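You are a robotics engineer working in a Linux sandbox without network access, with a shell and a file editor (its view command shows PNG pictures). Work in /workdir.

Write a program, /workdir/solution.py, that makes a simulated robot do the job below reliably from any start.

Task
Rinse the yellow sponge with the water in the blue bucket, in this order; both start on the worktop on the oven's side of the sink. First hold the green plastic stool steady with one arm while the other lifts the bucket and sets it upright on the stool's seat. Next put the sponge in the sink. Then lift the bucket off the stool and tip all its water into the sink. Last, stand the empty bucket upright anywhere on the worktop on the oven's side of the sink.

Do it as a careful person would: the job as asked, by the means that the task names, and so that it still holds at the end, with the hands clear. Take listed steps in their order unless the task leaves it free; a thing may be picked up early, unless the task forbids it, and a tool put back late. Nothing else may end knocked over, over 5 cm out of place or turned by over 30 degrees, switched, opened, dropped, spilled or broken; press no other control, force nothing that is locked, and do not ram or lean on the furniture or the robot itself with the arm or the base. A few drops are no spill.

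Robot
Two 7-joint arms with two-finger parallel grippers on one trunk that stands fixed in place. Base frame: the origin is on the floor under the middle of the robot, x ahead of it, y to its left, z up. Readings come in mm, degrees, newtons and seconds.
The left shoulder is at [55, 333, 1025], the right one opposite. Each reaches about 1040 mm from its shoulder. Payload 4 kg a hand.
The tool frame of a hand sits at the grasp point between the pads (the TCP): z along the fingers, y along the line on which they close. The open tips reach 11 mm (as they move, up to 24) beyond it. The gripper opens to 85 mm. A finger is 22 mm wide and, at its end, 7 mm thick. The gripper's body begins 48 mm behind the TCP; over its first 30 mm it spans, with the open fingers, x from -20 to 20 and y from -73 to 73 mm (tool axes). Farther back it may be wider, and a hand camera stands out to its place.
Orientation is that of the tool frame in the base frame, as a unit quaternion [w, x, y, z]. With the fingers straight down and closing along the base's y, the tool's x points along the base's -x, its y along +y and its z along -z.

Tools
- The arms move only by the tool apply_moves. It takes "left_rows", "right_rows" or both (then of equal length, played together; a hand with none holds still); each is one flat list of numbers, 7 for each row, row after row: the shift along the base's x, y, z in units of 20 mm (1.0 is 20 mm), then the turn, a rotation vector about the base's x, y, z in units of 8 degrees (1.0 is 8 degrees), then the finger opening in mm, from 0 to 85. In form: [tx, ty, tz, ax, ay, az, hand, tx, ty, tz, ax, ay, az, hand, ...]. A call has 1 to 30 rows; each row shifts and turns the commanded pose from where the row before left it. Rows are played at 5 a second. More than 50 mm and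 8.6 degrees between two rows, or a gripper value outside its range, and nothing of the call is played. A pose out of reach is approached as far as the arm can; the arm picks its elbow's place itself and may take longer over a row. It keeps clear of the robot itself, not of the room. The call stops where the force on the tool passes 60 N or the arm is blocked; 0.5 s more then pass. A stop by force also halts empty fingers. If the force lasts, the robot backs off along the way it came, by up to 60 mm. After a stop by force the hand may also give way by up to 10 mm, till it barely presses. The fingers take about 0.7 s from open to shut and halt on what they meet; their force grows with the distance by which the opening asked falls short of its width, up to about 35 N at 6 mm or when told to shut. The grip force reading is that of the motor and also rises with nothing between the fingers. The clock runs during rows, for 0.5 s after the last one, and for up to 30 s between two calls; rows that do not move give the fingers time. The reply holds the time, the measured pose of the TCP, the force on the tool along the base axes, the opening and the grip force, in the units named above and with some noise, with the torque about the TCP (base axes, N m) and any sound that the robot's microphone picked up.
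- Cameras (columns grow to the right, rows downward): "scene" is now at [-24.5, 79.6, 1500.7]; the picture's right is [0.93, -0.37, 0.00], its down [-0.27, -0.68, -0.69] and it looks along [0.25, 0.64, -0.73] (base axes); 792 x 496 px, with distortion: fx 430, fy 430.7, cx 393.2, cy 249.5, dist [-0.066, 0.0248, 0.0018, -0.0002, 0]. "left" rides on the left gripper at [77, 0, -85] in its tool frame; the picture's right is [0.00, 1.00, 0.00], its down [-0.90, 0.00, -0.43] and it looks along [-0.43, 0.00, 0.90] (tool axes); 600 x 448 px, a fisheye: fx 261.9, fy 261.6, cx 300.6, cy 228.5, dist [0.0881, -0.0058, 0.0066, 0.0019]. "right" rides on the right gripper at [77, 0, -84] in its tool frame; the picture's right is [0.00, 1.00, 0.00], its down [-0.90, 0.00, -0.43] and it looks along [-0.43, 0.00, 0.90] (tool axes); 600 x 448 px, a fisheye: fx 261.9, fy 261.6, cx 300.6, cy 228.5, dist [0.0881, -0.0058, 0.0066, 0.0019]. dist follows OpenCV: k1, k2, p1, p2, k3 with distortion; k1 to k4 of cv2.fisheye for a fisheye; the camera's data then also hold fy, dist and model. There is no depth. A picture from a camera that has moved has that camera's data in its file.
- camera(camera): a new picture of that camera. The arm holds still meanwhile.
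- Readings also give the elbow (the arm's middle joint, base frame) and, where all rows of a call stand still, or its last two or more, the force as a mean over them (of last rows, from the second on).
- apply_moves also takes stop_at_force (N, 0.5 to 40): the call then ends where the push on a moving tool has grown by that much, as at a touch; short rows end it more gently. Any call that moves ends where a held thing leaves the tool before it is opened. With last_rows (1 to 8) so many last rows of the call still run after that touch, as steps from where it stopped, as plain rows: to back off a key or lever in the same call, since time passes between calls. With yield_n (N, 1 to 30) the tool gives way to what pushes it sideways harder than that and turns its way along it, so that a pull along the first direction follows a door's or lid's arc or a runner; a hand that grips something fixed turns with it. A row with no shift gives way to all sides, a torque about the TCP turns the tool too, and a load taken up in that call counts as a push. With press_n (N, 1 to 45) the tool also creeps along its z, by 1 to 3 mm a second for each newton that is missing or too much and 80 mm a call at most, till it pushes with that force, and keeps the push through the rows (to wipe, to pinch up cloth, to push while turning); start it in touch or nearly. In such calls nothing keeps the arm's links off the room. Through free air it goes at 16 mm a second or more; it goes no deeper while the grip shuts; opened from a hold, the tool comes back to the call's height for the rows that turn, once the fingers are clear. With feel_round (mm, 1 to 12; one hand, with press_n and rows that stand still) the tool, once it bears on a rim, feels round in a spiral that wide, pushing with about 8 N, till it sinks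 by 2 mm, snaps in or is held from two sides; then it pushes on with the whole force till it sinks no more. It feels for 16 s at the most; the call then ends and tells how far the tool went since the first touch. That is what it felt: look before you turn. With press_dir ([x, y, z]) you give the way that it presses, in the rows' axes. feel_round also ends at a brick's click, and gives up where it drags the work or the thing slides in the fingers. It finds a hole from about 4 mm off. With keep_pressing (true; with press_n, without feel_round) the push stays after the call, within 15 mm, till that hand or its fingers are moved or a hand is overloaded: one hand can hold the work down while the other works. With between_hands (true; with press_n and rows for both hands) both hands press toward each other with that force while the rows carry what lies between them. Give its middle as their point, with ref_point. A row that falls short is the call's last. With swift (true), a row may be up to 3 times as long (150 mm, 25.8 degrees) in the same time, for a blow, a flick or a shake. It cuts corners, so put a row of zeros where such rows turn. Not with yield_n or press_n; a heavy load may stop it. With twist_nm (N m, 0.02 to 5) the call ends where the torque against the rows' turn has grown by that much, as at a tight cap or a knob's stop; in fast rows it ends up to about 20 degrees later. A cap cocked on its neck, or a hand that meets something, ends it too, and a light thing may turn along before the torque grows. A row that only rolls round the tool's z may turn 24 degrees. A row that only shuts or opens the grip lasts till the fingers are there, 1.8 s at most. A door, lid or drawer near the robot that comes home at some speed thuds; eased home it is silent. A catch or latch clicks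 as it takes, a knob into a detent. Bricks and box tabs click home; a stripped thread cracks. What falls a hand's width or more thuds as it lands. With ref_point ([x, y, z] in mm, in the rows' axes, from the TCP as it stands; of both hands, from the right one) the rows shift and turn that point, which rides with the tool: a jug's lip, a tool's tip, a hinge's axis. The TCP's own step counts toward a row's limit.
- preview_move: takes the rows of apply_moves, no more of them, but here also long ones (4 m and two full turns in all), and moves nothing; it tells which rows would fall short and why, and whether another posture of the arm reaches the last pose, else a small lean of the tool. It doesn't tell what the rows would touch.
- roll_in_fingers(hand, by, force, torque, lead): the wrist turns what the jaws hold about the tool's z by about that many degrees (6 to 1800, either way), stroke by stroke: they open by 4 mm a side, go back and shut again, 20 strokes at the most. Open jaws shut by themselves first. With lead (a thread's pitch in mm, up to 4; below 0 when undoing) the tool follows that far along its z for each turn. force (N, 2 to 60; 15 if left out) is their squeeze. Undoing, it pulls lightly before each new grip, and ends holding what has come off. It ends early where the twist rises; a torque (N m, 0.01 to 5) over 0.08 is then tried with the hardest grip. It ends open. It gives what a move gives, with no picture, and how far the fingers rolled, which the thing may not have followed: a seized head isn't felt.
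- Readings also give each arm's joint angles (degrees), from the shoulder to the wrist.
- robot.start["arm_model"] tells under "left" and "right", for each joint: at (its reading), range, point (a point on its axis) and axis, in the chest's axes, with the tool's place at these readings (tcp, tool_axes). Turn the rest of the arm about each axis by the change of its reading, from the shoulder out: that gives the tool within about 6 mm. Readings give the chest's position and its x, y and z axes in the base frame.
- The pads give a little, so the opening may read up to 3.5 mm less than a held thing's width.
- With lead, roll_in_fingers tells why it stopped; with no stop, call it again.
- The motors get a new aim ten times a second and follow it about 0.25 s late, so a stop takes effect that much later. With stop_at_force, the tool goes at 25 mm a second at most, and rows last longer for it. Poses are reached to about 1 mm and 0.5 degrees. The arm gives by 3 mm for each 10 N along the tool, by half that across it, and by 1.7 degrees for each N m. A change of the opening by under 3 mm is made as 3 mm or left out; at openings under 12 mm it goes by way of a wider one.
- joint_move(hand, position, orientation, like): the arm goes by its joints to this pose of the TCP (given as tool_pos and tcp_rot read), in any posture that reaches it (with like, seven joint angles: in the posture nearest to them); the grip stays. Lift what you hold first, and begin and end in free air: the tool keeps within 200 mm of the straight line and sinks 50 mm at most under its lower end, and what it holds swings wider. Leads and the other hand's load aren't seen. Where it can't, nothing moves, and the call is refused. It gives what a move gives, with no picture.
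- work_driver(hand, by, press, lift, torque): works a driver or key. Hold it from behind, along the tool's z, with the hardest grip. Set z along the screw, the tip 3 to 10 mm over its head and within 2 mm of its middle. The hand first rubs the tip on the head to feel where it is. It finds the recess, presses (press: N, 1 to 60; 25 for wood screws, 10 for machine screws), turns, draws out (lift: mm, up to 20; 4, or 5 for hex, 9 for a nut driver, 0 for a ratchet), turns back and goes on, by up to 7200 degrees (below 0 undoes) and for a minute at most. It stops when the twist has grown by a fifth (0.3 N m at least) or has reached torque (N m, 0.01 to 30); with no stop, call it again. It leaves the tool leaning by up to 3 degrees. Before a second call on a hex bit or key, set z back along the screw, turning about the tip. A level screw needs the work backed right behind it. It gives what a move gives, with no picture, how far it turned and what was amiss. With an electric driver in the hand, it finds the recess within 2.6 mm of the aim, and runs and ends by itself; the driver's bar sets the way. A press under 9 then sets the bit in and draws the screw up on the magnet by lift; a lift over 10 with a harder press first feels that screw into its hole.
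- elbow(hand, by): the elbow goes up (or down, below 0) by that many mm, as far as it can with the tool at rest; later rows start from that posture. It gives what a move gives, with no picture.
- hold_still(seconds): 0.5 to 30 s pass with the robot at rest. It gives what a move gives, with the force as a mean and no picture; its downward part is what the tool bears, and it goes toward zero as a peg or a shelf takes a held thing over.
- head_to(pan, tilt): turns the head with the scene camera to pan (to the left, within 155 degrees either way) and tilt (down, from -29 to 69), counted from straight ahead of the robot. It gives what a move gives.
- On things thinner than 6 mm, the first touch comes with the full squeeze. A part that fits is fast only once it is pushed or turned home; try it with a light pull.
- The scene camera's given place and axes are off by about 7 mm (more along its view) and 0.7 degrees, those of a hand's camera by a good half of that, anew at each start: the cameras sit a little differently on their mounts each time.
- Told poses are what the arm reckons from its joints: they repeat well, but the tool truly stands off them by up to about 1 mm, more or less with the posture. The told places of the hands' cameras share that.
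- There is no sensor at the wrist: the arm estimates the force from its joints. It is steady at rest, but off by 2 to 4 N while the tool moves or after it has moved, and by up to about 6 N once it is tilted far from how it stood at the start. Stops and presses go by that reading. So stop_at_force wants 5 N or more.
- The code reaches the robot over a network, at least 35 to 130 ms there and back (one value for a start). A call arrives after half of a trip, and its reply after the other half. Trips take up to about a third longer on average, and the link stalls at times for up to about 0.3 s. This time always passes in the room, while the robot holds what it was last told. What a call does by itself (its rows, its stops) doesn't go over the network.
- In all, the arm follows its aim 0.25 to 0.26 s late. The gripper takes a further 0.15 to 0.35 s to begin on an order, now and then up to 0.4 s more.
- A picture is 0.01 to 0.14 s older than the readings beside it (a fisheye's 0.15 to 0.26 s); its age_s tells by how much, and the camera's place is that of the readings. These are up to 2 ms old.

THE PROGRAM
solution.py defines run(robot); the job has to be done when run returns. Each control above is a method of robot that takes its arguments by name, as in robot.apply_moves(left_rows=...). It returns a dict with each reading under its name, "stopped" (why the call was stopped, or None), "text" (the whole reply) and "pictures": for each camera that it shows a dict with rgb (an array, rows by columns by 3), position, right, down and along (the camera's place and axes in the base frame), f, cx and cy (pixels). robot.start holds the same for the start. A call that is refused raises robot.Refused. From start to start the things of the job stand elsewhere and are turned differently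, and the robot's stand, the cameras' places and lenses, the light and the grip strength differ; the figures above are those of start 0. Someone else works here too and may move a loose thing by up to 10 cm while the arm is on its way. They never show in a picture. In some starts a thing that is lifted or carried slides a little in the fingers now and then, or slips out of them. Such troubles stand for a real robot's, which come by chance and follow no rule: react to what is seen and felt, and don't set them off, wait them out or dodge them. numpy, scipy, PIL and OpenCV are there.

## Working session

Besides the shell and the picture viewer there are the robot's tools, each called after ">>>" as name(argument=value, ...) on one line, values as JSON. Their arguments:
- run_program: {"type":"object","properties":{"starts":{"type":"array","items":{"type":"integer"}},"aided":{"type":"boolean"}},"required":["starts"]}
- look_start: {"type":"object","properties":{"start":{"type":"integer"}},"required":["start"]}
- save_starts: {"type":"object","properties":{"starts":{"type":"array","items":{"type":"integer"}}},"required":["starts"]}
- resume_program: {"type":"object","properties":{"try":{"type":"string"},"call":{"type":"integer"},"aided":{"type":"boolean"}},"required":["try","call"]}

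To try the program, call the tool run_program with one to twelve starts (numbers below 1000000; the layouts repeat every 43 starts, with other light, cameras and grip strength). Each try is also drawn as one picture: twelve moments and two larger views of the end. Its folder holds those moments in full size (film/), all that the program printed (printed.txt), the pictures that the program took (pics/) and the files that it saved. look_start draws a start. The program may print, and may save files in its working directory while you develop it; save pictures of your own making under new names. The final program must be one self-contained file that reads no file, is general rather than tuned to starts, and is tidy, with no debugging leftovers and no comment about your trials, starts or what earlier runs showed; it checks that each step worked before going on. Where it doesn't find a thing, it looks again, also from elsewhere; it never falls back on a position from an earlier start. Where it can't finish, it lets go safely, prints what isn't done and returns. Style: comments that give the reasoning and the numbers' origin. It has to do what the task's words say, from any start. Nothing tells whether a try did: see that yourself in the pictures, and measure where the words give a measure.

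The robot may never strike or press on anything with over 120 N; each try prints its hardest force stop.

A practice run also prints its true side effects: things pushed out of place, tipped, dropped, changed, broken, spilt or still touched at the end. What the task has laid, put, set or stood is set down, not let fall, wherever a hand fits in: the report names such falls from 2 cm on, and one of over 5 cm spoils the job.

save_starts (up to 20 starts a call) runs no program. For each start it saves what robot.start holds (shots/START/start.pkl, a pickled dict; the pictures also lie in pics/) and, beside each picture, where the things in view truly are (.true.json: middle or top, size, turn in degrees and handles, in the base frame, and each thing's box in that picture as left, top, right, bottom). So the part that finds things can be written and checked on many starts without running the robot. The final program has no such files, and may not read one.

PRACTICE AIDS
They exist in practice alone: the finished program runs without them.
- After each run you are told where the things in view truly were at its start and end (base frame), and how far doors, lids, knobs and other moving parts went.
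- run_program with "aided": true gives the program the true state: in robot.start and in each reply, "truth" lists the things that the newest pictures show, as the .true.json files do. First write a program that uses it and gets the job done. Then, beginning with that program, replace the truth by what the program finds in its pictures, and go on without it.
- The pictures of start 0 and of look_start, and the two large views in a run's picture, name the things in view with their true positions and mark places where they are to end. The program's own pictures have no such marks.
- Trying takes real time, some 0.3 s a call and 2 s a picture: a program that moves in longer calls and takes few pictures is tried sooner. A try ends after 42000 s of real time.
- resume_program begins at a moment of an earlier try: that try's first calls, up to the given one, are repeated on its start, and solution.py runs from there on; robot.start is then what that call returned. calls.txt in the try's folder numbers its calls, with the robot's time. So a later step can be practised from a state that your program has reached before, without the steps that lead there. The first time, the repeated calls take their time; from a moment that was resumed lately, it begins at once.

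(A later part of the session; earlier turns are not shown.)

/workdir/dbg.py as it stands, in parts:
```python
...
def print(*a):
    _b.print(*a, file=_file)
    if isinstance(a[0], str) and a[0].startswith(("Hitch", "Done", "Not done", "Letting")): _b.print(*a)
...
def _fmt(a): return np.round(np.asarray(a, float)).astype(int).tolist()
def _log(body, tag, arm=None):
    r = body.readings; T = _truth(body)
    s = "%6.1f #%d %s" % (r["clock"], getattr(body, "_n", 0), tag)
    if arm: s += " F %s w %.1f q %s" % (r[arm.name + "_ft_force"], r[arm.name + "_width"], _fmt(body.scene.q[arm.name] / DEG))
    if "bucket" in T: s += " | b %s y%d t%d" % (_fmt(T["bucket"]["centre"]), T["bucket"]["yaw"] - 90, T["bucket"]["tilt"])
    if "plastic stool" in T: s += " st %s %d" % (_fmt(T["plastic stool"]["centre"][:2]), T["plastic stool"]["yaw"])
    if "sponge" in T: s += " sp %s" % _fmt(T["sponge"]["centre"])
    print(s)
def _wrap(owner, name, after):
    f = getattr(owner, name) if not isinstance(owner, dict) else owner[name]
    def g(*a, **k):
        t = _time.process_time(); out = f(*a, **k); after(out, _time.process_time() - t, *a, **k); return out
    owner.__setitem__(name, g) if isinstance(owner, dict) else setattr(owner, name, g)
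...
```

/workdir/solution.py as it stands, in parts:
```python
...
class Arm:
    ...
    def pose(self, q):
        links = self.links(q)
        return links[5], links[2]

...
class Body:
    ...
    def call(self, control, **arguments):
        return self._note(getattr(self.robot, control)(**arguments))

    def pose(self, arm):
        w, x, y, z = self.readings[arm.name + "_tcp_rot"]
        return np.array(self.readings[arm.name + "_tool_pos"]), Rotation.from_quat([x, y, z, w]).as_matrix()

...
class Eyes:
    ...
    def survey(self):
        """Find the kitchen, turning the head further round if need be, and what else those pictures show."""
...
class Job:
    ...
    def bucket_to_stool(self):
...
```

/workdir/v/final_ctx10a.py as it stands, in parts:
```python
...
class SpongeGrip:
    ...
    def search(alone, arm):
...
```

```bash
cd /workdir && sed -n 1,300p src/40_plans.py
```

```text
# ----------------------------------------------------------------------------
# Plans for the steps of the job.
# ----------------------------------------------------------------------------
def stack_poses(poses):
    """A list of (positions, axes), one for each stage, as two arrays with the stages on axis 1."""
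    count = max(len(np.atleast_2d(p)) for p, _ in poses)
    return (np.stack([np.broadcast_to(p, (count, 3)) for p, _ in poses], 1),
            np.stack([np.broadcast_to(R, (count, 3, 3)) for _, R in poses], 1))


Chain = namedtuple("Chain", "score arm grip strokes joins")


def find_chains(scene, arm, grips, families, joins, good=28):
    """Ways to do a stroke of each family with one grip, best first.

    joins: the stage of each stroke at which it joins the carrying. The search ends early once
    a few chains score as good.
    """
    chains = []
    for grip in grips:
        for wrist_flip in (1, -1):
            found = [((), 0.0)]
            for k, family in enumerate(families):
                strokes = family(scene, arm, grip, wrist_flip)[:6]
                found = [(chain + (s,), way + (sweep(chain[-1].q[joins[k - 1]], s.q[joins[k]]) if k else 0))
                         for chain, way in found for s in strokes]
                if not found:
                    break
            scored = [Chain(0.7 * min(s.score for s in chain) + 0.3 * np.mean([s.score for s in chain])
                            - 0.003 * way - grip.cost, arm, grip, chain, joins) for chain, way in found]
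            chains += best_first(scored)[:3]
        if sum(chain.score > good for chain in chains) >= 4:
            break
    return best_first(chains)


def best_first(options):
    return sorted(options, key=lambda option: -option.score)


def nearest_arms(point):
    return sorted(ARMS.values(), key=lambda arm: length(arm.shoulder - point))


def carry_routes(scene, chain):
    """The routes from each stroke of the chain to the next, or None."""
    mover, routes = chain.grip.carrier(scene, chain.arm), []
    stops = [stroke.q[join] for stroke, join in zip(chain.strokes, chain.joins)]
    for start, goal in zip(stops, stops[1:]):
        routes.append(find_route(mover, start, goal))
        if routes[-1] is None:
            return None
    return routes


def routed(scene, chains, alone=False):
    """Those of the chains that have routes, each with them. alone: the other arm will make way."""
    for chain in chains[:8]:
        routes = carry_routes(scene.with_arm(other_arm(chain.arm), None) if alone else scene, chain)
        if routes:
            yield chain, routes


def chain_space(scene, chain, routes):
    """Spheres round all the space that the arm and its load will take."""
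    postures = [np.linspace(a, b, int(sweep(a, b) / 150) + 2) for route in routes for a, b in zip(route, route[1:])]
    return chain.grip.carrier(scene, chain.arm).swept(np.concatenate(postures + [s.q for s in chain.strokes]))


# --- Holding the stool -------------------------------------------------------
def leg_grips(scene, arm, to=None):
    """Strokes that take a leg between the jaws, one finger through the side of the stool.

    Given a Place, they go on to draw the stool there and to leave it.
    """
    stages = [(scene.stool, back) for back in (110, 50, 0)] + [(to, back) for back in (0, 50, 110) if to]

    def shape(x):
        leg = np.minimum(x[:, 0] * 8, 7.9).astype(int)
        face, side = rot_z(leg // 2 * np.pi / 2), leg % 2 * 2 - 1
        height, pitch = between(x[:, 1], 265, 305), between(x[:, 2], 20, 62) * DEG
        half = leg_half_width(height)
        p = apply(face, vec(half - 10, side * (half - 24), height))
        R = axes_from(apply(face, vec(-np.cos(pitch), 0, -np.sin(pitch))), either(x[:, 3:4]) * UP)
        return (*stack_poses([(place.to_base(p - back * R[..., 2]), place.axes @ R) for place, back in stages]), 0.0)

    movers = [Mover(replace(scene, stool=place), arm, 85, near={"stool": 20} if back < 100 else {})
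              for place, back in stages]
    return find_strokes(shape, 4, movers, samples=3000 * len(stages), rounds=4)


def seat_presses(scene, arm):
    """Strokes that put both shut fingertips on the seat's margin, clear of the bucket to come."""
    def shape(x):
        along = (x[:, 0] * 4 % 1 * 2 - 1) * (SEAT_HALF - 22)
        side = rot_z(scene.stool.yaw + np.floor(x[:, 0] * 4) * np.pi / 2)
        tip = scene.stool.origin + apply(side, vec(SEAT_HALF - 22, along, SEAT_Z + 5))
        heading, pitch = between(x[:, 1], -4, 4), between(x[:, 2], 20, 80) * DEG
        z = vec(np.cos(heading) * np.cos(pitch), np.sin(heading) * np.cos(pitch), -np.sin(pitch))
        R = axes_from(z, either(x[:, 3:4]) * UP)
        p = tip - 20 * z
        return (*stack_poses([(p + 30 * UP - 15 * z, R), (p, R)]), 0.05 * (SEAT_HALF - np.abs(along)))

    mover = Mover(scene, arm, 0, near={"stool": 15})
    return find_strokes(shape, 4, [mover, mover], samples=20000, rounds=8)


# --- The bucket --------------------------------------------------------------
CARRY_TILT = 30 * DEG
FULL_WEIGHT = 13.0      # N; it reads 10 to 13 with its water, 3.5 without
FAR_FOOT = np.array([2 - BASE_RADIUS, 0, 0])
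FAR_LIP = np.array([-RIM_RADIUS, 0, BUCKET_HEIGHT])


class RimGrip:
    """A pinch on the bucket's wall, 27 mm under the rim.

    The bucket's frame has its origin in the middle of the base and x towards the pinch. Upright,
    a full bucket (13 N at 135 mm) would pry the jaws open. So it is rolled up on the far edge of
    its foot and carried tilted by CARRY_TILT, nearly as it hangs; the water runs only from 70
    degrees on. The hand may lean along the rim, and flip turns it by half a turn.
    """
    WALL = unit([-0.12, 0, -1])

    def __init__(self, lean, flip):
        # Pads that lie slantwise on the wall slide least. Far that way, less of them is on the wall, as the
        # palm must stay off the rim; the other way, the camera comes down beside it.
        self.cost = np.interp(lean / DEG, [-18, 0, 18, 33, 45, 54], [13, 10, 8, 0, 11, 20])
        self.sag = np.interp(lean / DEG, [33, 54], [6, 12]) * DEG       # what the jaws give under the hanging bucket
        self.point = vec(131, 0, BUCKET_HEIGHT - np.interp(lean / DEG, [39, 54], [27, 19.5]))
        self.axes = axes_from(self.WALL, np.array([0.0, flip, 0])) @ rot_y(lean)
        self.level = apply(rot_y(CARRY_TILT), UP) @ self.axes

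    def tool(self, point, at, heading, tilt, sag=0.0):
        """The tool pose that brings this point of the bucket to at; the bucket tilts by sag more than the tool."""
        return (at + apply(rot_z(heading) @ rot_y(-tilt - sag), self.point - point),
                rot_z(heading) @ rot_y(-tilt) @ self.axes)

    def load(self, spheres=BUCKET_SPHERES, sag=0.0):
        return np.c_[(spheres[:, :3] - self.point) @ rot_y(sag) @ self.axes, spheres[:, 3]]

    def poses(self, base, heading, sag=0.0, draw=0.0):
        """Over the rim, pinching, half rolled, rolled, lifted. draw: how far the foot slides towards the hand."""
        foot, slide = base + apply(rot_z(heading), FAR_FOOT), apply(rot_z(heading), vec(draw, 0, 0))
        p, R = self.tool(FAR_FOOT, foot, heading, 0.0)
        return stack_poses([(p - 85 * apply(rot_z(heading), self.WALL), R), (p, R),
                            self.tool(FAR_FOOT, foot + slide / 2, heading, CARRY_TILT / 2, sag / 2),
                            self.tool(FAR_FOOT, foot + slide, heading, CARRY_TILT, sag),
                            self.tool(FAR_FOOT, foot + slide + (52 - sag / DEG) * UP, heading, CARRY_TILT, sag)])

    def movers(self, scene, arm):
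        """Those that go with poses(); what the bucket stands on touches only its lower part."""
        bare = Mover(scene, arm, 60, without=["bucket"])
        rolling = Mover(scene, arm, 15, self.load(BUCKET_TOP), FULL_WEIGHT / 2, without=["bucket"])
        return [bare, Mover(scene, arm, 60, self.load(BUCKET_TOP), without=["bucket"]), rolling, rolling,
                self.carrier(scene, arm)]

    def standing(self, p, R):
        """Where the bucket stands upright if the tool is at this pose; the heading points at the pinch."""
        B = R @ inverse(self.axes)
        return Place(*(p - B @ self.point)[:2], np.arctan2(B[1, 0], B[0, 0]))

    def carrier(self, scene, arm):
        return Mover(scene, arm, 15, self.load(sag=self.sag), FULL_WEIGHT, without=["bucket"], level=self.level)


RIM_GRIPS = [RimGrip(lean * DEG, flip) for lean in (33, 18, 0, 45, -18, 54) for flip in (1, -1)]


def rim_cost(from_bail):
    """The bare half of the rim holds best. The bail's grip lies within 17 degrees and its lugs at 90;
    between them the jaws would take in the wire too, and let the bucket slide when that swings."""
    return np.interp(np.abs(wrap(from_bail)) / DEG, [20, 30, 68, 78, 102, 114, 128], [90, 35, 35, 70, 70, 10, 0])


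def bucket_lifts(scene, arm, grip, wrist_flip):
    """Rolling takes the hand 150 mm outwards. Where reach or room is short, the foot is drawn in to make up for it."""
    def shape(x):
        heading, draw = x[:, 0] * 2 * np.pi, 180 * np.maximum(2 * x[:, 1] - 1, 0)
        return (*grip.poses(scene.bucket.origin + scene.bucket_z * UP, heading, draw=draw),
                rim_cost(heading - scene.bucket.yaw) + 0.08 * draw)

    return find_strokes(shape, 2, grip.movers(scene, arm), wrist_flip)


def seat_landings(scene, arm, grip, wrist_flip):
    """The bucket goes on the middle of the seat, or up to 70 mm off it where the robot is in the way."""
    def shape(x):
        heading = x[:, 0] * 2 * np.pi
        shift = apply(rot_z(x[:, 1] * 2 * np.pi), vec(70 * x[:, 2] ** 2, 0, 0))
        foot = shift + apply(rot_z(heading - scene.stool.yaw), FAR_FOOT)
        cost = 0.25 * length(shift) + 0.3 * np.maximum(np.abs(foot).max(1) - (SEAT_HALF - 40), 0)
        return (*grip.poses(scene.stool.to_base(shift) + SEAT_Z * UP, heading, grip.sag), cost)

    return find_strokes(shape, 3, grip.movers(scene, arm), wrist_flip, rounds=4)


def worktop_landings(scene, arm, grip, wrist_flip, towards=None):
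    """On the bare stretch between the sink's flange and the things at the oven's end.

    The place is off the sponge, as near to the point towards as may be, and else well inside.
    """
    def shape(x):
        local = vec(between(x[:, 1], -495, -390), between(x[:, 2], -185, 40), WORKTOP_Z)
        spot = scene.kitchen.to_base(local)
        if towards is None:
            cost = 0.2 * (np.maximum(local[:, 0] + 420, 0) + np.maximum(-160 - local[:, 1], 0))
        else:
            cost = 0.15 * (length((spot - towards)[:, :2]) - length((scene.bucket.origin - towards)[:2]))
        if scene.sponge and scene.sponge_z == WORKTOP_Z:
            cost = cost + np.maximum(BASE_RADIUS + 90 - length((spot - scene.sponge.origin)[:, :2]), 0)
        return (*grip.poses(spot, x[:, 0] * 2 * np.pi, grip.sag), cost)

    return find_strokes(shape, 3, grip.movers(scene, arm), wrist_flip)


# The pour. Between 65 and 78 degrees the water weighs on the pinch with up to 1 N m, which may pry the
# jaws open. So there the bucket goes low enough for its foot to rest on the worktop, and it keeps
# advancing: a foot that trails cannot jam. Each stage has the bucket's tilt, the TCP's height over the
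# worktop, the lip's advance, the weight in the hand, and how far it may stand back or aside to spare reach.
POUR_TILTS, POUR_HEIGHTS, POUR_ADVANCES, POUR_WEIGHTS, POUR_BEFORE, POUR_AFTER = np.array([
    (27 * DEG, 352, -60, FULL_WEIGHT, 1, 0),
    (45 * DEG, 360, -100, FULL_WEIGHT, 0.5, 0),
    (59 * DEG, 345, -110, FULL_WEIGHT, 0, 0),       # the foot is 25 mm up
    (65 * DEG, 309, -45, 12, 0, 0),                 # it touches
    (72 * DEG, 293, -15, 11, 0, 0),                 # the water runs
    (79 * DEG, 272, 15, 6, 0, 0),                   # 0.15 l is left
    (89 * DEG, 292, 15, 4, 0, 0.5),
    (101 * DEG, 295, 15, 4, 0, 1)]).T
POUR_SAG = 3 * DEG      # by which the tool tilts more than the bucket
POUR_PROPPED, POUR_WET = range(3, 6), range(4, 8)
THROW = 30.0            # mm that the stream flies forward on its way down


def pours(scene, arm, grip, wrist_flip, onto=None):
    """Pours whose stream falls well inside the sink, and on the point onto if there is one."""
    def inside(points):
        return (SINK_HALF - np.abs(scene.kitchen.to_local(points)[..., :2])).min(-1)

    def shape(x):
        spot = scene.kitchen.to_base(vec(*((2 * x[:, 1:3] - 1) * (SINK_HALF - 45)).T, 0))[:, None]
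        swings = between(x[:, 3:5], -40, 40) * DEG
        heading = x[:, :1] * 2 * np.pi + swings @ [POUR_BEFORE, POUR_AFTER]
        forward = -rot_z(heading)[..., 0]
        back = unit((arm.shoulder - spot) * [1, 1, 0]) * (200 * x[:, 5:6] * POUR_BEFORE)[..., None]
        lip = spot + back + POUR_ADVANCES[:, None] * forward
        p, R = grip.tool(FAR_LIP, lip, heading, POUR_TILTS + POUR_SAG, -POUR_SAG)
        p[..., 2] = WORKTOP_Z + POUR_HEIGHTS + 25 * x[:, 6:7] * POUR_BEFORE     # it arrives higher where it can
        stream = np.minimum(inside(lip - 25 * forward), inside(lip + (THROW + 50) * forward))[:, POUR_WET].min(1)
        foot = inside(lip - 260 * forward)[:, POUR_PROPPED].max(1)
        cost = (0.1 * np.maximum(100 - stream, 0) + 2 * np.maximum(45 - stream, 0) + 2 * np.maximum(foot + 35, 0)
                + 3 * np.abs(swings).sum(1) + 4 * (1 - x[:, 6]))
        if onto is not None:
            cost = cost + 0.2 * np.maximum(length((spot[:, 0] + THROW * forward[:, POUR_WET[0]] - onto)[:, :2]) - 10, 0)
        return p, R, cost

    load = np.concatenate([grip.load(), grip.load(sag=-8 * DEG)])
    movers = [grip.carrier(scene, arm)] + [Mover(scene, arm, 15, load, weight, without=["bucket"], near={"counter": 0})
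                                           for weight in POUR_WEIGHTS[1:]]
    return find_strokes(shape, 7, movers, wrist_flip, samples=4000, rounds=6)


def stream_point(grip, pour):
    """Where most of this pour's water meets the sink's floor."""
    B = pour.R[POUR_WET[:2]] @ inverse(grip.axes)
    points = pour.p[POUR_WET[:2]] + B @ (FAR_LIP - grip.point) + THROW * unit(B[..., 2] * [1, 1, 0])
    return vec(*points.mean(0)[:2], SINK_FLOOR_Z)


def stool_chains(scene, arm):
    return find_chains(scene, arm, RIM_GRIPS, [bucket_lifts, seat_landings], [-1, -1])


Hold = namedtuple("Hold", "score ease arm stroke pressing chain")


def stool_holds(scene):
    """Ways to hold the stool that leave the other arm a way to bring the bucket, best first.

    A grip on a leg holds it in all directions, so it counts for more than a press on the seat.
    The ease is the worst score of any stroke.
    """
    holds, alone = [], scene.without_arms()
    for carrier in nearest_arms(scene.bucket.origin + WORKTOP_Z * UP):
        holder = other_arm(carrier)
        for chain in stool_chains(alone, carrier)[:6]:
            landing = chain.strokes[1]
            kept_free = replace(alone, bucket=chain.grip.standing(landing.p[1], landing.R[1]), bucket_z=SEAT_Z,
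                                reserved=chain.grip.carrier(alone, carrier).swept(landing.q[1:]))
            for family, bonus in ((leg_grips, 25), (seat_presses, 0)):
                for stroke in family(kept_free, holder)[:2]:
                    if carry_routes(alone.with_arm(holder, stroke.q[-1]), chain):
                        score = min(stroke.score, 25) + bonus * min(stroke.room / 15, 1) + 0.5 * chain.score
                        ease = min(s.score for s in (stroke, *chain.strokes))
                        holds.append(Hold(score, ease, holder, stroke, family is seat_presses, chain))
                if holds and best_first(holds)[0].score > 55:
                    return best_first(holds)
```

```bash
cd /workdir && cat dbg.py build.sh; cat x9.py | head -40; grep -n "default_rng\|RandomState\|seed" src/*.py; python3 mont.py 2>&1 | tail -3; cat mont.py
```

```text
# ---- practice-only logging ----
import time as _time, builtins as _b
_file = open("log.txt", "w", buffering=1)
def print(*a):
    _b.print(*a, file=_file)
    if isinstance(a[0], str) and a[0].startswith(("Hitch", "Done", "Not done", "Letting")): _b.print(*a)
_T = {}
def _truth(body):
    T = {t["name"]: t for t in body.readings.get("truth") or []}
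    _T.update(T); return T
def _fmt(a): return np.round(np.asarray(a, float)).astype(int).tolist()
def _log(body, tag, arm=None):
    r = body.readings; T = _truth(body)
    s = "%6.1f #%d %s" % (r["clock"], getattr(body, "_n", 0), tag)
    if arm: s += " F %s w %.1f q %s" % (r[arm.name + "_ft_force"], r[arm.name + "_width"], _fmt(body.scene.q[arm.name] / DEG))
    if "bucket" in T: s += " | b %s y%d t%d" % (_fmt(T["bucket"]["centre"]), T["bucket"]["yaw"] - 90, T["bucket"]["tilt"])
    if "plastic stool" in T: s += " st %s %d" % (_fmt(T["plastic stool"]["centre"][:2]), T["plastic stool"]["yaw"])
    if "sponge" in T: s += " sp %s" % _fmt(T["sponge"]["centre"])
    print(s)
def _wrap(owner, name, after):
    f = getattr(owner, name) if not isinstance(owner, dict) else owner[name]
    def g(*a, **k):
        t = _time.process_time(); out = f(*a, **k); after(out, _time.process_time() - t, *a, **k); return out
    owner.__setitem__(name, g) if isinstance(owner, dict) else setattr(owner, name, g)
_call = Body.call
def _dbg_call(self, control, **a):
    self._n = getattr(self, "_n", 0) + 1
    try: r = _call(self, control, **a)
    except Exception as e:
        self._n -= 1; print("      REFUSED", control, str(e)[:150]); raise
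    _truth(self)
    odd = [l for l in r["text"].split("\n") if any(w in l for w in ("sound", "hear", "thud", "short", "left the"))]
    if (r["stopped"] and "stop_at_force" not in a) or odd: print("      #%d %s STOPPED %s %s" % (self._n, control, r["stopped"], odd))
    return r
Body.call = _dbg_call
def _err(name, place):
    t = _T.get({"stool": "plastic stool"}.get(name, name))
    if place is None: return "None"
    s = "%s y%d" % (_fmt(place.origin[:2]), place.yaw / DEG)
    if t:
        s += " err %s" % _fmt(place.origin[:2] - t["centre"][:2])
        if name == "bucket": s += " %d" % (wrap(place.yaw - (t["yaw"] - 90) * DEG) / DEG)
        if name == "stool": s += " %d" % (wrap(place.yaw - t["yaw"] * DEG, np.pi / 2) / DEG)
    return s
def _kit(e):
    k = e.scene.kitchen; t = _T.get("sink bowl inside")
    print("   kitchen", _fmt(k.origin[:2]), round(k.yaw / DEG, 1), t and ("err", _fmt(k.origin[:2] - t["top"][:2])))
_wrap(Eyes, "survey", lambda o, t, e: (_kit(e), print("   bucket", _err("bucket", e.scene.bucket), "stool", _err("stool", e.scene.stool))))
_wrap(Eyes, "sharpen_kitchen", lambda o, t, e, v: _kit(e))
_fs = find_standing
_fits = []
def find_standing(*a):
    global _last
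    _last = f = _fs(*a); _fits.append(f); return f
def _lastfit():
    s = " ".join("[h%d seen %d stray %.2f firm %d]" % (f.shape.height, *f[1:4]) for f in _fits if f); _fits.clear(); return s
_wrap(Eyes, "sight", lambda o, t, e, n, v: print("   #%d sight" % getattr(e.body, "_n", 0), n, "hand" if v[-1].on_hand else "head", o, _err(n, getattr(e.scene, n)) if o else _err(n, _last and _last.place), e.scene.height(n), _lastfit()))
_wrap(Eyes, "recheck", lambda o, t, e, n, a: print("   #%d recheck" % e.body._n, n, _err(n, o), _lastfit()))
_wrap(Eyes, "measure", lambda o, t, e, n: _log(e.body, "measured %s %s" % (n, _err(n, getattr(e.scene, n)))))
_wrap(Eyes, "sponge_share", lambda o, t, e, a: _log(e.body, "yellow %.3f" % o, a))
_wrap(globals(), "likeliest_heading", lambda o, t, e: print("   heading %d lead %.1f" % (o[0] / DEG, o[1])))
def _chain(c): return "%s sc %d rooms %s scores %s grip %s" % (c.arm.name, c.score, _fmt([s.room for s in c.strokes]), _fmt([s.score for s in c.strokes]), RIM_GRIPS.index(c.grip) if c.grip in RIM_GRIPS else (round(np.arcsin(-(TOOL_DOWN @ c.grip.axes)[2, 0]) / DEG), _fmt(c.grip.point)))
_wrap(globals(), "stool_holds", lambda o, t, *a: print("   PLAN hold %.0fs" % t, o and (o[0].arm.name, "press" if o[0].pressing else "leg", round(o[0].stroke.room), "ease %d" % o[0].ease, _chain(o[0].chain))))
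_wrap(globals(), "stool_draws", lambda o, t, sc, pl: print("   PLAN draw %.0fs" % t, _fmt(pl.origin - sc.stool.origin), o and (o[0].arm.name, round(o[0].stroke.room))))
_wrap(globals(), "pour_chains", lambda o, t, *a: print("   PLAN pour %.0fs" % t, o and _chain(o[0])))
_wrap(globals(), "sponge_chains", lambda o, t, *a: print("   PLAN sponge %.0fs" % t, o and _chain(o[0])))
_wrap(globals(), "sponge_drags", lambda o, t, *a: print("   PLAN drag %.0fs" % t, o and (o[0].arm.name, round(o[0].stroke.room), _fmt(o[0].stroke.p[2] - o[0].stroke.p[1]))))
_wrap(Body, "reach", lambda o, t, b, arm, s, k, shift=0.0, **kw: _log(b, " reach %d %s %s off %s" % (k, kw.get("guard", ""), "free" if o else "TOUCH", _fmt(b.pose(arm)[0] - s.p[k])), arm))
_wrap(Body, "move_joints", lambda o, t, b, arm, q: o or _log(b, " STRAYED want %s" % _fmt(q / DEG), arm))
def _route(o, t, m, *a, **k):
    if o is None: print("   no route %.0fs" % t)
    elif m.level is not None and len(a) > 2:
        r = m.rooms(np.concatenate([np.linspace(x, y, 12) for x, y in zip(o, o[1:])]))
        print("   carry route %d stops, rooms min %s ends %s %s %.0fs" % (len(o), _fmt(r.min(0)), _fmt(r[0]), _fmt(r[-1]), t))
_wrap(globals(), "find_route", _route)
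_wrap(Body, "weight", lambda o, t, b, arm, *a: _log(b, " weight %.1f" % o, arm))
_grip = Body.grip
def _dbg_grip(self, arm, opening):
    new = opening != self.scene.opening[arm.name]; w = _grip(self, arm, opening)
    if new and opening < 60: _log(self, " grip %d" % opening, arm)
    return w
Body.grip = _dbg_grip
for _n in ("hold_stool", "lift_bucket", "set_bucket_down", "pour", "drag_sponge", "let_go", "draw_stool", "relay_bucket"):
    _wrap(Job, _n, lambda o, t, j, *a, _n=_n: _log(j.body, "== " + _n))

_is_at = Body.is_at
def _dbg_is_at(self, arm, p, R):
    ok = _is_at(self, arm, p, R)
    if not ok:
        P, Q = self.pose(arm)
        _log(self, " NOT AT off %s %.1f deg T %s stopped %s | %s" % (_fmt(P - p), Rotation.from_matrix(Q @ R.T).magnitude() / DEG, self.readings[arm.name + "_torque"], self.readings["stopped"], self.readings["text"].split("\n")[0][:300]), arm)
    return ok
Body.is_at = _dbg_is_at
#!/bin/bash
cd /workdir
if [ "$1" = final ]; then cat src/*.py > solution.py; else cat src/*.py dbg.py > solution.py; fi
python3 -c "import ast;ast.parse(open('solution.py').read())" && wc -l solution.py

_wrap(Body, "rows", lambda o, t, b, arm, rows, **k: "press_n" in k and _log(b, " press z %s stopped %s" % (_fmt(b.pose(arm)[0]), o["stopped"]), arm))
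def run(robot):
    j = Job(robot); b = j.body; sc = j.scene
    b.call("hold_still", seconds=0.5)
    arm, g = ARMS[ARM], RIM_GRIPS[GRIP]
    sc.opening = {"left": 0, "right": 0}
    b.call("camera", camera=ARM)
    p, R = b.pose(arm)
    B = R @ g.axes.T; heading = np.arctan2(B[1, 1], B[0, 1]) - np.pi / 2
    P, Rs = g.poses(vec(0, 0, 0), np.array([heading]), g.sag)
    P, Rs = P[0], Rs[0]; base = p - P[4]; print("base", base); base[2] = Z
    P = P + base
    s = Stroke(40, 40, np.array([arm.like(sc.q[ARM], P[k], Rs[k]) for k in range(5)]), P, Rs)
    j.carried = arm, g
    b.travel = lambda *a: True
    g.carrier = lambda *a: None
    _log(b, "start", arm)
    j.set_bucket_down(s, Z)
ARM, GRIP, Z = "left", 1, SEAT_Z
src/30_search.py:7:RANDOM = np.random.default_rng(0)
    montage(sys.argv[4:],sys.argv[1],int(sys.argv[2]),float(sys.argv[3]))
                         ~~~~~~~~^^^
IndexError: list index out of range
import sys, cv2, numpy as np
def montage(files,out,cols=3,scale=1.0,labels=None):
    ims=[]
    for i,f in enumerate(files):
        im=cv2.imread(f) if isinstance(f,str) else f
        if scale!=1: im=cv2.resize(im,None,fx=scale,fy=scale,interpolation=cv2.INTER_AREA if scale<1 else cv2.INTER_CUBIC)
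        im=im.copy()
        cv2.putText(im,labels[i] if labels else (f[-40:] if isinstance(f,str) else str(i)),(5,15),0,0.5,(0,255,255),1)
        ims.append(im)
    h=max(i.shape[0] for i in ims); w=max(i.shape[1] for i in ims)
    rows=(len(ims)+cols-1)//cols
    M=np.zeros((rows*h,cols*w,3),np.uint8)
    for k,im in enumerate(ims):
        M[k//cols*h:k//cols*h+im.shape[0],k%cols*w:k%cols*w+im.shape[1]]=im
    cv2.imwrite(out,M)
if __name__=='__main__':
    montage(sys.argv[4:],sys.argv[1],int(sys.argv[2]),float(sys.argv[3]))
```

```bash
cd /workdir && grep -n "left the tool" -B14 -A6 runs/033_start177/log.txt | cut -c1-220
```

```text
74- 311.7 #123 measured bucket [25, 652] y125
75-   PLAN pour 27s left sc 24 rooms [40, 40, 40] scores [37, 30, 40] grip 1
76-   #127 recheck bucket [30, 650] y125 [h265 seen 568 stray 0.00 firm 102]
77- 356.5 #128  reach 0  free off [1, 0, 0] F [-2.0, 2.5, 0.9] w 60.5 q [-48, 59, 45, 95, -34, 79, -166]
78- 360.4 #129  reach 1 14 free off [-1, 0, 1] F [-1.2, 1.3, 0.9] w 60.5 q [-50, 68, 42, 95, -39, 71, -162]
79- 362.4 #130  grip 0 F [-2.6, 2.0, 1.0] w 11.3 q [-49, 69, 42, 94, -38, 72, -164]
80- 364.1 #131  reach 2  free off [1, -1, -1] F [-2.2, 1.8, -4.3] w 12.5 q [-66, 60, 40, 100, -38, 72, -142]
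81- 365.8 #132  reach 3  free off [2, 0, 1] F [0.7, -1.0, -1.2] w 12.7 q [-85, 59, 37, 94, -33, 82, -125]
82- 367.2 #133  reach 4  free off [0, 0, -1] F [0.1, 0.3, -13.1] w 8.9 q [-85, 54, 39, 93, -30, 88, -126]
83- 368.3 #134  weight 13.5 F [-1.9, 0.3, -13.5] w 8.9 q [-84, 54, 40, 93, -30, 88, -126]
84- 370.1 #135  reach 3 7 free off [1, 0, 24] F [-0.3, -0.1, -12.7] w 8.9 q [-85, 56, 38, 94, -32, 84, -125]
85- 371.1 #136  reach 4  free off [-1, 0, 1] F [-0.3, 1.0, -13.8] w 8.9 q [-83, 53, 40, 94, -30, 87, -127]
86- 371.1 #136 == lift_bucket
87-   carry route 6 stops, rooms min [186, 49, 45] ends [186, 49, 73] [201, 55, 75] 0s
88:      #137 joint_move STOPPED stopped (left hand): the held thing left the tool; the commanded pose is now the measured one ['stopped (left hand): the held thing left the tool; the commanded pose is now the measured o
89-Hitch: the left arm was stopped on its way.
90- 375.6 #139  weight -0.3 F [-0.8, 0.8, 0.3] w 0.0 q [-81, 53, 42, 92, -28, 88, -123]
91- 377.5 #140 == let_go
92-   #143 sight bucket hand True [10, 655] y-6 450.0 [h265 seen 772 stray 0.00 firm 191]
93-   heading 105 lead 7.1
94- 380.9 #143 measured bucket [10, 655] y105
```

```bash
cd /workdir && cat > x10.py <<'EOF'

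_wrap(Body, "swing", lambda o, t, b, arm, q: _log(b, " swing %s p %s" % (o, _fmt(b.pose(arm)[0])), arm))
def run(robot):
    j = Job(robot)
    j.eyes.survey()
    try:
        j.bucket_to_stool()
        print("Done with the first step")
    except Hitch as h:
        print("Hitch: %s" % h)
        for c in ("left", "scene"):
            j.body.call("camera", camera=c)
EOF
cat src/*.py dbg.py x10.py > solution.py
```

```text
(no output)
```

>>> run_program(starts=[236])

```text
start 236: the program ran to its end; ended at 120 s after 44 calls; force stops 0; side effects: bucket tipped; stool is still touched; bucket is still touched; bucket/bail is still touched; bucket does not stay where it was left; picture: runs/035_start236/film.png
truly, at the start (base frame, mm): plastic stool middle [6.0, 578.0, 225.0], turned -104.0 degrees; bucket middle [580.0, 631.0, 1042.0], turned -92.0 degrees; green stool seat top [6.0, 578.0, 450.0], turned -104.0 degrees; sponge middle [806.0, 749.0, 926.0]; sink bowl inside top [593.0, 128.0, 740.0], turned -90.0 degrees; sink bowl middle [594.0, 128.0, 752.0], turned -90.0 degrees; tap spout middle [750.0, 128.0, 1182.0], turned to 0.0 degrees (shut 0.0, open 60.0); bucket handle middle [447.0, 637.0, 1148.0], turned to 93.0 degrees (shut 93.0, open -93.0); tap lever middle [828.0, 69.0, 982.0], turned to -0.0 degrees (shut 0.0, open 40.0)
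truly, at the end (base frame, mm): plastic stool middle [5.0, 581.0, 225.0], turned -104.0 degrees; bucket middle [618.0, 618.0, 1096.0], turned -99.0 degrees; green stool seat top [5.0, 581.0, 450.0], turned -104.0 degrees; sponge middle [806.0, 749.0, 926.0]; sink bowl inside top [593.0, 128.0, 740.0], turned -90.0 degrees; sink bowl middle [594.0, 128.0, 752.0], turned -90.0 degrees; bucket handle middle [522.0, 499.0, 1234.0], turned to 66.2 degrees (shut 93.0, open -93.0)
truly, parts that move: tap spout turns from 0 (shut) to 60 (open) degrees: 0 at the start, 0 to 0 on the way, 0 at the end; bucket handle turns from 93 (shut) to -93 (open) degrees: 93 at the start, 65.4 to 93 on the way, 66.2 at the end; tap lever turns from 0 (shut) to 40 (open) degrees: -0 at the start, -0 to -0 on the way, -0 at the end; kitchen scale tare button slides from 0 (shut) to 2 (open) mm: -0 at the start, -0 to -0 on the way, -0 at the end; top baking unit drawer slides from 0 (shut) to 475 (open) mm: 0 at the start, 0 to 0 on the way, 0 at the end; left baking unit sink cupboard door turns from 0 (shut) to 94 (open) degrees: 0 at the start, 0 to 0 on the way, 0 at the end
Hitch: the bucket slides in the jaws
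```

```bash
cd /workdir && ./build.sh final; cat runs/035_start236/log.txt | cut -c1-220
```

```text
2213 solution.py
   #0 sight bucket hand True [575, 631] y0 910.0 [h265 seen 687 stray 0.00 firm 109] [h265 seen 444 stray 0.00 firm 82]
   #0 sight stool hand True [1, 580] y76 0.0 [h450 seen 298 stray 0.00 firm 5] [h450 seen 273 stray 0.01 firm 37] [h450 seen 629 stray 0.00 firm 99]
   kitchen [586, 130] 269.9 None
   bucket [575, 631] y0 stool [1, 580] y76
  11.7 #1  swing True p [499, 606, 1332] F [-0.1, 1.4, 0.3] w 85.2 q [-53, 24, -46, 30, 20, 105, 9]
   #3 sight bucket hand True [584, 631] y0 910.0 [h265 seen 813 stray 0.00 firm 273]
   kitchen [585, 128] 269.9 None
   heading 180 lead 7.3
  12.8 #3 measured bucket [584, 631] y180
  14.8 #4  swing True p [472, 757, 1260] F [0.7, -0.2, 1.0] w 85.2 q [-59, 28, -41, 42, 34, 91, 21]
  18.4 #5  swing True p [176, 967, 979] F [1.6, -1.0, 1.7] w 85.2 q [-74, 36, -16, 84, 60, 53, 76]
  22.5 #6  swing True p [41, 622, 621] F [0.0, -0.7, -0.8] w 85.2 q [-86, 60, -1, 126, 72, 9, 141]
   #8 sight stool hand True [3, 574] y76 0.0 [h450 seen 1097 stray 0.00 firm 119]
  23.6 #8 measured stool [3, 574] y76
   PLAN hold 19s ('right', 'press', 33, 'ease 2', 'left sc -2 rooms [40, 18] scores [4, 3] grip 1')
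  44.5 #9  grip 0 F [-1.3, 0.1, 0.2] w 0.0 q [43, 36, 0, 35, 0, 109, 137]
  48.3 #10  swing True p [259, 164, 1616] F [0.0, -0.2, 4.6] w 0.0 q [90, 0, 21, 44, 4, 56, 82]
  50.0 #11  swing True p [63, 94, 1753] F [0.4, 0.6, 1.9] w 0.0 q [116, -12, 24, 49, -11, 39, 68]
      REFUSED joint_move it found no way there; nothing moved
  60.8 #13  swing True p [-362, -346, 1773] F [0.4, -1.0, -0.4] w 0.0 q [122, -19, -39, 68, 1, 3, 68]
  63.7 #14  swing True p [-502, 238, 1414] F [2.0, 0.5, 0.1] w 0.0 q [133, 25, -4, 62, 22, 6, 59]
  66.3 #15  swing True p [-365, 478, 883] F [-0.6, 1.8, 1.6] w 0.0 q [133, 67, 26, 56, 23, 4, 65]
  69.0 #16  swing True p [-122, 450, 505] F [-1.0, 3.3, 4.5] w 0.0 q [134, 110, 58, 49, 31, 2, 63]
  70.7 #17  swing True p [47, 600, 621] F [0.7, 0.3, -1.2] w 85.2 q [-82, 61, -3, 128, 88, 15, 134]
   #19 recheck stool [2, 575] y76 [h450 seen 1010 stray 0.00 firm 106]
  74.5 #20  reach -1 8 TOUCH off [0, 0, 6] F [-1.5, 2.3, 5.3] w 0.0 q [129, 113, 55, 38, 32, 9, 65]
  78.4 #22  weight -12.5 F [-1.1, -1.1, 12.5] w 0.0 q [129, 113, 56, 38, 32, 9, 64]
  78.4 #22 == hold_stool
  86.2 #24  swing True p [122, 1018, 939] F [0.4, 0.7, 0.5] w 60.4 q [-58, 40, 42, 94, 110, -24, 30]
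  94.4 #25  swing True p [501, 849, 1227] F [1.9, 2.3, 0.5] w 60.4 q [-35, 30, 51, 56, 124, -75, -116]
  96.5 #26  swing True p [524, 759, 1232] F [-0.3, 3.0, -0.3] w 60.4 q [-29, 31, 54, 48, 128, -89, -143]
   #28 recheck bucket [584, 632] y180 [h265 seen 579 stray 0.00 firm 124]
  98.7 #29  reach 0  free off [0, 0, 0] F [-0.1, 1.6, -1.3] w 60.4 q [-29, 31, 54, 48, 127, -89, -143]
 102.7 #30  reach 1 14 free off [0, 0, 0] F [0.2, 1.1, -1.3] w 60.4 q [-21, 29, 54, 69, 128, -74, -134]
 104.8 #31  grip 0 F [-0.9, 1.2, -0.5] w 19.9 q [-22, 29, 54, 68, 128, -75, -132]
 106.6 #32  grip 36 F [-0.7, 2.0, -1.0] w 36.8 q [-21, 29, 54, 69, 128, -74, -134]
 109.2 #34  grip 0 F [-1.8, 0.6, -0.3] w 19.9 q [-22, 29, 54, 68, 128, -75, -133]
 111.0 #35  reach 2  free off [0, 1, 0] F [-1.6, 2.7, -2.9] w 19.9 q [2, 24, 63, 68, 148, -67, -146]
 112.9 #36  reach 3  free off [0, 1, 4] F [0.1, 3.1, 4.3] w 19.9 q [27, 34, 90, 65, 148, -71, -150]
 114.3 #37  reach 4  free off [2, -3, -9] F [0.9, 1.5, -15.4] w 9.2 q [22, 34, 89, 55, 148, -80, -150]
 115.5 #38  weight 12.1 F [0.4, 1.0, -12.1] w 9.2 q [21, 34, 89, 54, 147, -80, -150]
 117.3 #39  reach 3 7 TOUCH off [0, -1, 31] F [0.9, 1.4, -9.1] w 9.2 q [25, 34, 90, 60, 148, -75, -150]
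 118.5 #40  reach 3 7 TOUCH off [0, 0, 30] F [0.3, 1.8, -6.8] w 9.2 q [25, 34, 90, 60, 147, -75, -150]
 119.6 #41  reach 4  free off [1, 0, -2] F [0.7, 0.6, -13.2] w 9.2 q [21, 34, 90, 54, 147, -80, -150]
Hitch: the bucket slides in the jaws
```

View /workdir/runs/035_start236/film.png

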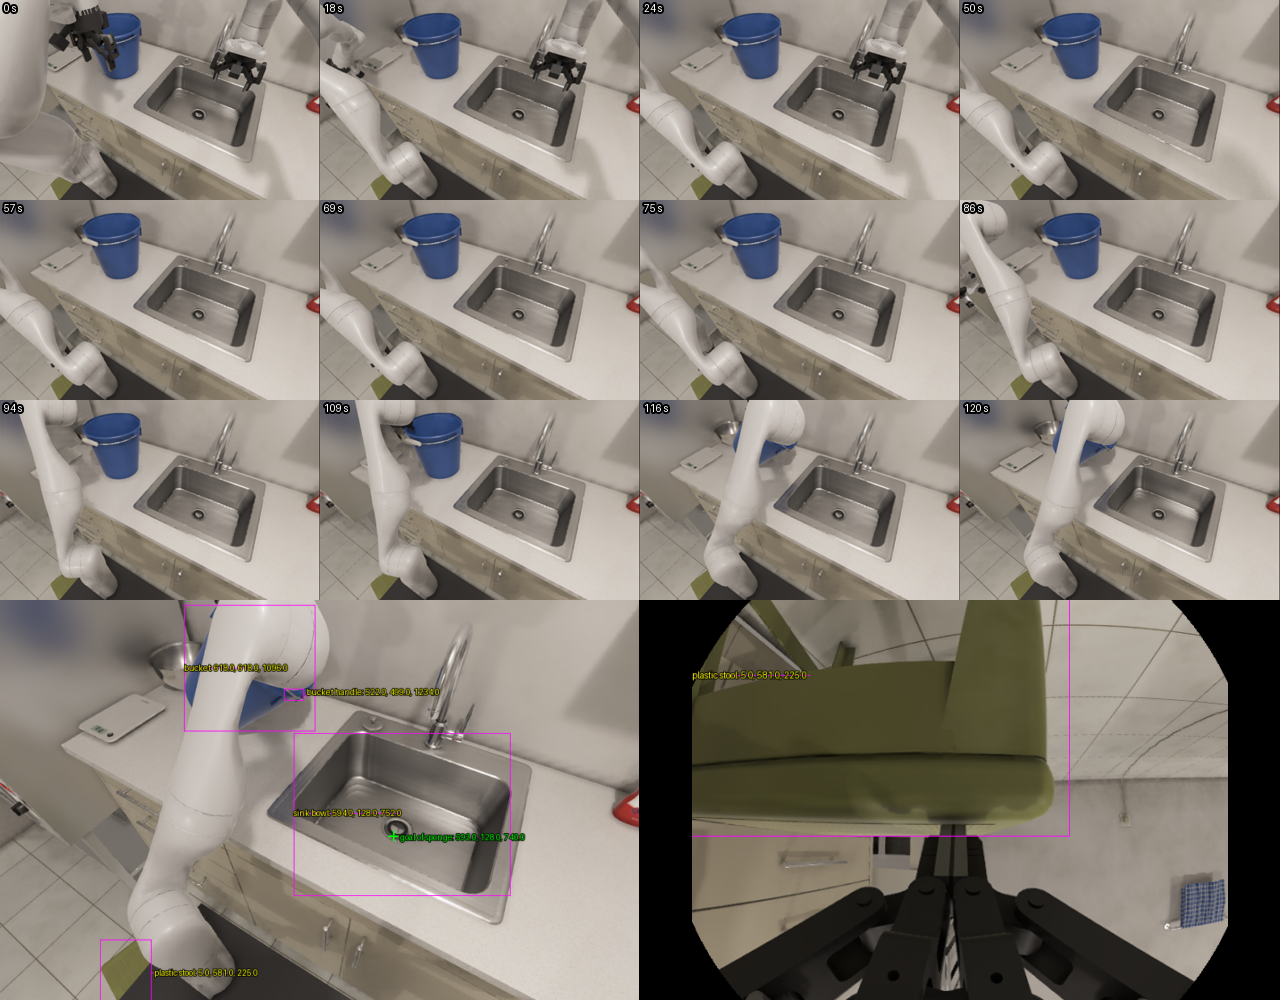

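```bash
cd /workdir; python3 - <<'EOF'
import glob,re
for f in sorted(glob.glob('runs/0[23]*/log.txt')):
    s=int(re.search(r'start(\d+)',f).group(1)); L=open(f).read().split('\n'); out=[]
    for i,l in enumerate(L):
        if '== lift_bucket' in l or 'slides in the jaws' in l or 'did not come up' in l:
            ws=[]; 
            for k in range(i-1,max(i-16,0),-1):
                m=re.search(r' w ([\d.]+)',L[k])
                if m: ws.append(float(m.group(1)))
                if 'grip 0' in L[k]: break
            g=[re.search(r'grip (\d+)',x).group(1) for x in L[:i] if 'PLAN' in x and re.search(r'grip (\d+)',x)]
            if ws: out.append('g%s %.0f>%.0f%s'%(g[-1] if g else '?',ws[-1],ws[0],'' if '==' in l else '!'))
    hitch=[l[7:40] for l in L if l.startswith('Hitch')]
    print(f[5:-8],'L%d'%(s%43),out,hitch if hitch else '')
EOF
```

```text
020_start28 L28 ['g? 11>9', 'g6 12>10', 'g6 12>10'] ['no route leads to the bucket.']
020_start29 L29 ['g11 13>10'] ['the stool does not show where it ', 'the right arm was stopped on its ']
020_start30 L30 ['g4 10>8', 'g4 8>7', 'g2 13>8'] ['the stool does not show where it ', 'the right arm was stopped on its ', 'the sponge does not show where it', 'the stool does not show where it ']
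020_start42 L42 ['g5 17>9', 'g7 11>10'] 
020_start8 L8 ['g5 15>15', 'g3 16>8'] ['the stool does not show where it ']
021_start29 L29 ['g11 13>10', 'g5 10>9'] 
021_start44 L1 ['g3 14>7', 'g3 9>8'] 
021_start47 L4 ['g5 10>8', 'g5 16>9', 'g5 9>8'] ['the sponge does not show where it', 'the right arm was stopped on its ']
021_start48 L5 ['g7 12>10'] ['no route leads to the stool.', 'the bucket was not found.', 'no route leads to the stool.', 'no way was found to hold the stoo', 'the bucket was not found.']
021_start56 L13 ['g4 16>8', 'g4 10>8'] ['the stool does not show where it ', 'the bucket was not found.', 'the bucket was not found.', 'the bucket was not found.']
021_start70 L27 ['g4 9>9', 'g2 14>8'] ["no route leads to the bucket's pl", 'the bucket was not found.', 'the stool does not show where it ']
021_start74 L31 ['g9 14>8', 'g4 14>8'] ['the bucket was not found.']
021_start80 L37 ['g3 10>8', 'g8 14>14'] ['the bucket was not found.']
021_start84 L41 ['g5 16>8', 'g5 16>8'] ['the bucket was not found.']
022_start47 L4 [] 
023_start43 L0 ['g2 14>8', 'g2 14>7'] 
023_start49 L6 ['g3 14>8', 'g5 8>8'] 
023_start53 L10 ['g11 13>10', 'g7 11>8'] 
023_start54 L11 ['g3 12>7', 'g6 13>10'] 
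023_start57 L14 ['g3 14>8', 'g4 8>8'] ['the left arm was stopped on its w', 'the bucket does not show where it', "the jaws are not on the bucket's ", 'the bucket was not found.', "the jaws are not on the bucket's "]
023_start59 L16 ['g2 14>8'] ["no route leads to the bucket's pl"]
023_start60 L17 ['g3 13>13', 'g4 13>8'] 
023_start62 L19 ['g2 10>8', 'g4 8>8'] 
023_start63 L20 ['g4 16>9'] ['the left arm was stopped on its w']
023_start65 L22 ['g2 9>8', 'g4 10>8'] 
023_start75 L32 ['g5 14>14', 'g5 7>7'] ['the stool was not found.']
023_start91 L5 ['g7 11>9', 'g3 14>8'] 
024_start57 L14 ['g6 10>8'] 
025_start123 L37 ['g8 9>8', 'g8 13>7'] 
025_start53 L10 ['g4 8>7', 'g4 8>7'] 
025_start57 L14 ['g3 14>8'] ['the left arm was stopped on its w', 'the bucket was not found.', 'the bucket was not found.', 'the bucket was not found.', 'the bucket was not found.']
025_start59 L16 ['g9 15>8', 'g4 10>9'] 
025_start61 L18 ['g5 14>7', 'g4 14>13'] 
025_start63 L20 ['g4 16>9', 'g4 15>8'] 
025_start66 L23 ['g5 15>8', 'g6 12>10'] 
025_start67 L24 ['g5 16>8', 'g5 10>8'] 
025_start71 L28 ['g? 11>8', 'g6 12>10', 'g6 10>8'] 
025_start78 L35 ['g4 15>8', 'g4 15>8'] 
025_start81 L38 ['g5 15>8', 'g4 8>7'] 
025_start85 L42 ['g8 13>13', 'g4 8>7'] 
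026_start57 L14 [] 
027_start57 L14 [] 
028_start57 L14 [] 
029_start57 L14 [] 
030_start57 L14 [] 
031_start130 L1 ['g1 9>8', 'g0 10>8'] 
031_start141 L12 ['g1 10>8', 'g0 9>8'] 
031_start143 L14 ['g1 9>8!', 'g1 9>8'] ['the bucket slides in the jaws.', 'the bucket jammed or slipped out ', 'the bucket was not found.', 'the bucket was not found.']
031_start153 L24 ['g1 12>9', 'g1 12>10'] 
031_start154 L25 ['g1 9>8', 'g0 11>9'] 
031_start155 L26 ['g1 11>8', 'g0 11>10'] 
031_start157 L28 ['g? 11>9', 'g6 11>9', 'g6 12>9'] 
031_start162 L33 ['g1 7>7', 'g0 8>8'] 
031_start163 L34 ['g0 10>8', 'g0 10>8'] 
031_start165 L36 ['g0 9>8', 'g0 8>8'] 
031_start168 L39 ['g0 9>8', 'g0 10>8'] 
031_start169 L40 ['g0 8>8', 'g0 9>5!', 'g0 7>6'] ['the bucket slides in the jaws.']
032_start143 L14 [] 
033_start172 L0 ['g0 11>9', 'g1 12>10'] 
033_start174 L2 ['g1 9>8', 'g1 8>8'] 
033_start177 L5 ['g7 12>10', 'g1 11>9', 'g1 10>8'] ['the left arm was stopped on its w']
033_start181 L9 ['g0 10>8', 'g0 11>9'] 
033_start183 L11 ['g1 10>9', 'g0 10>9'] 
033_start186 L14 ['g1 12>9', 'g0 10>8'] 
033_start187 L15 ['g0 10>8', 'g0 8>8'] 
033_start189 L17 ['g1 9>8', 'g0 12>9'] 
033_start191 L19 ['g0 11>8', 'g0 10>8'] 
033_start194 L22 ['g0 10>9', 'g0 8>8'] 
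033_start195 L23 ['g1 9>8', 'g0 7>7'] 
033_start202 L30 ['g0 10>8', 'g0 7>7'] 
035_start236 L21 ['g1 20>9!'] ['the bucket slides in the jaws']
```

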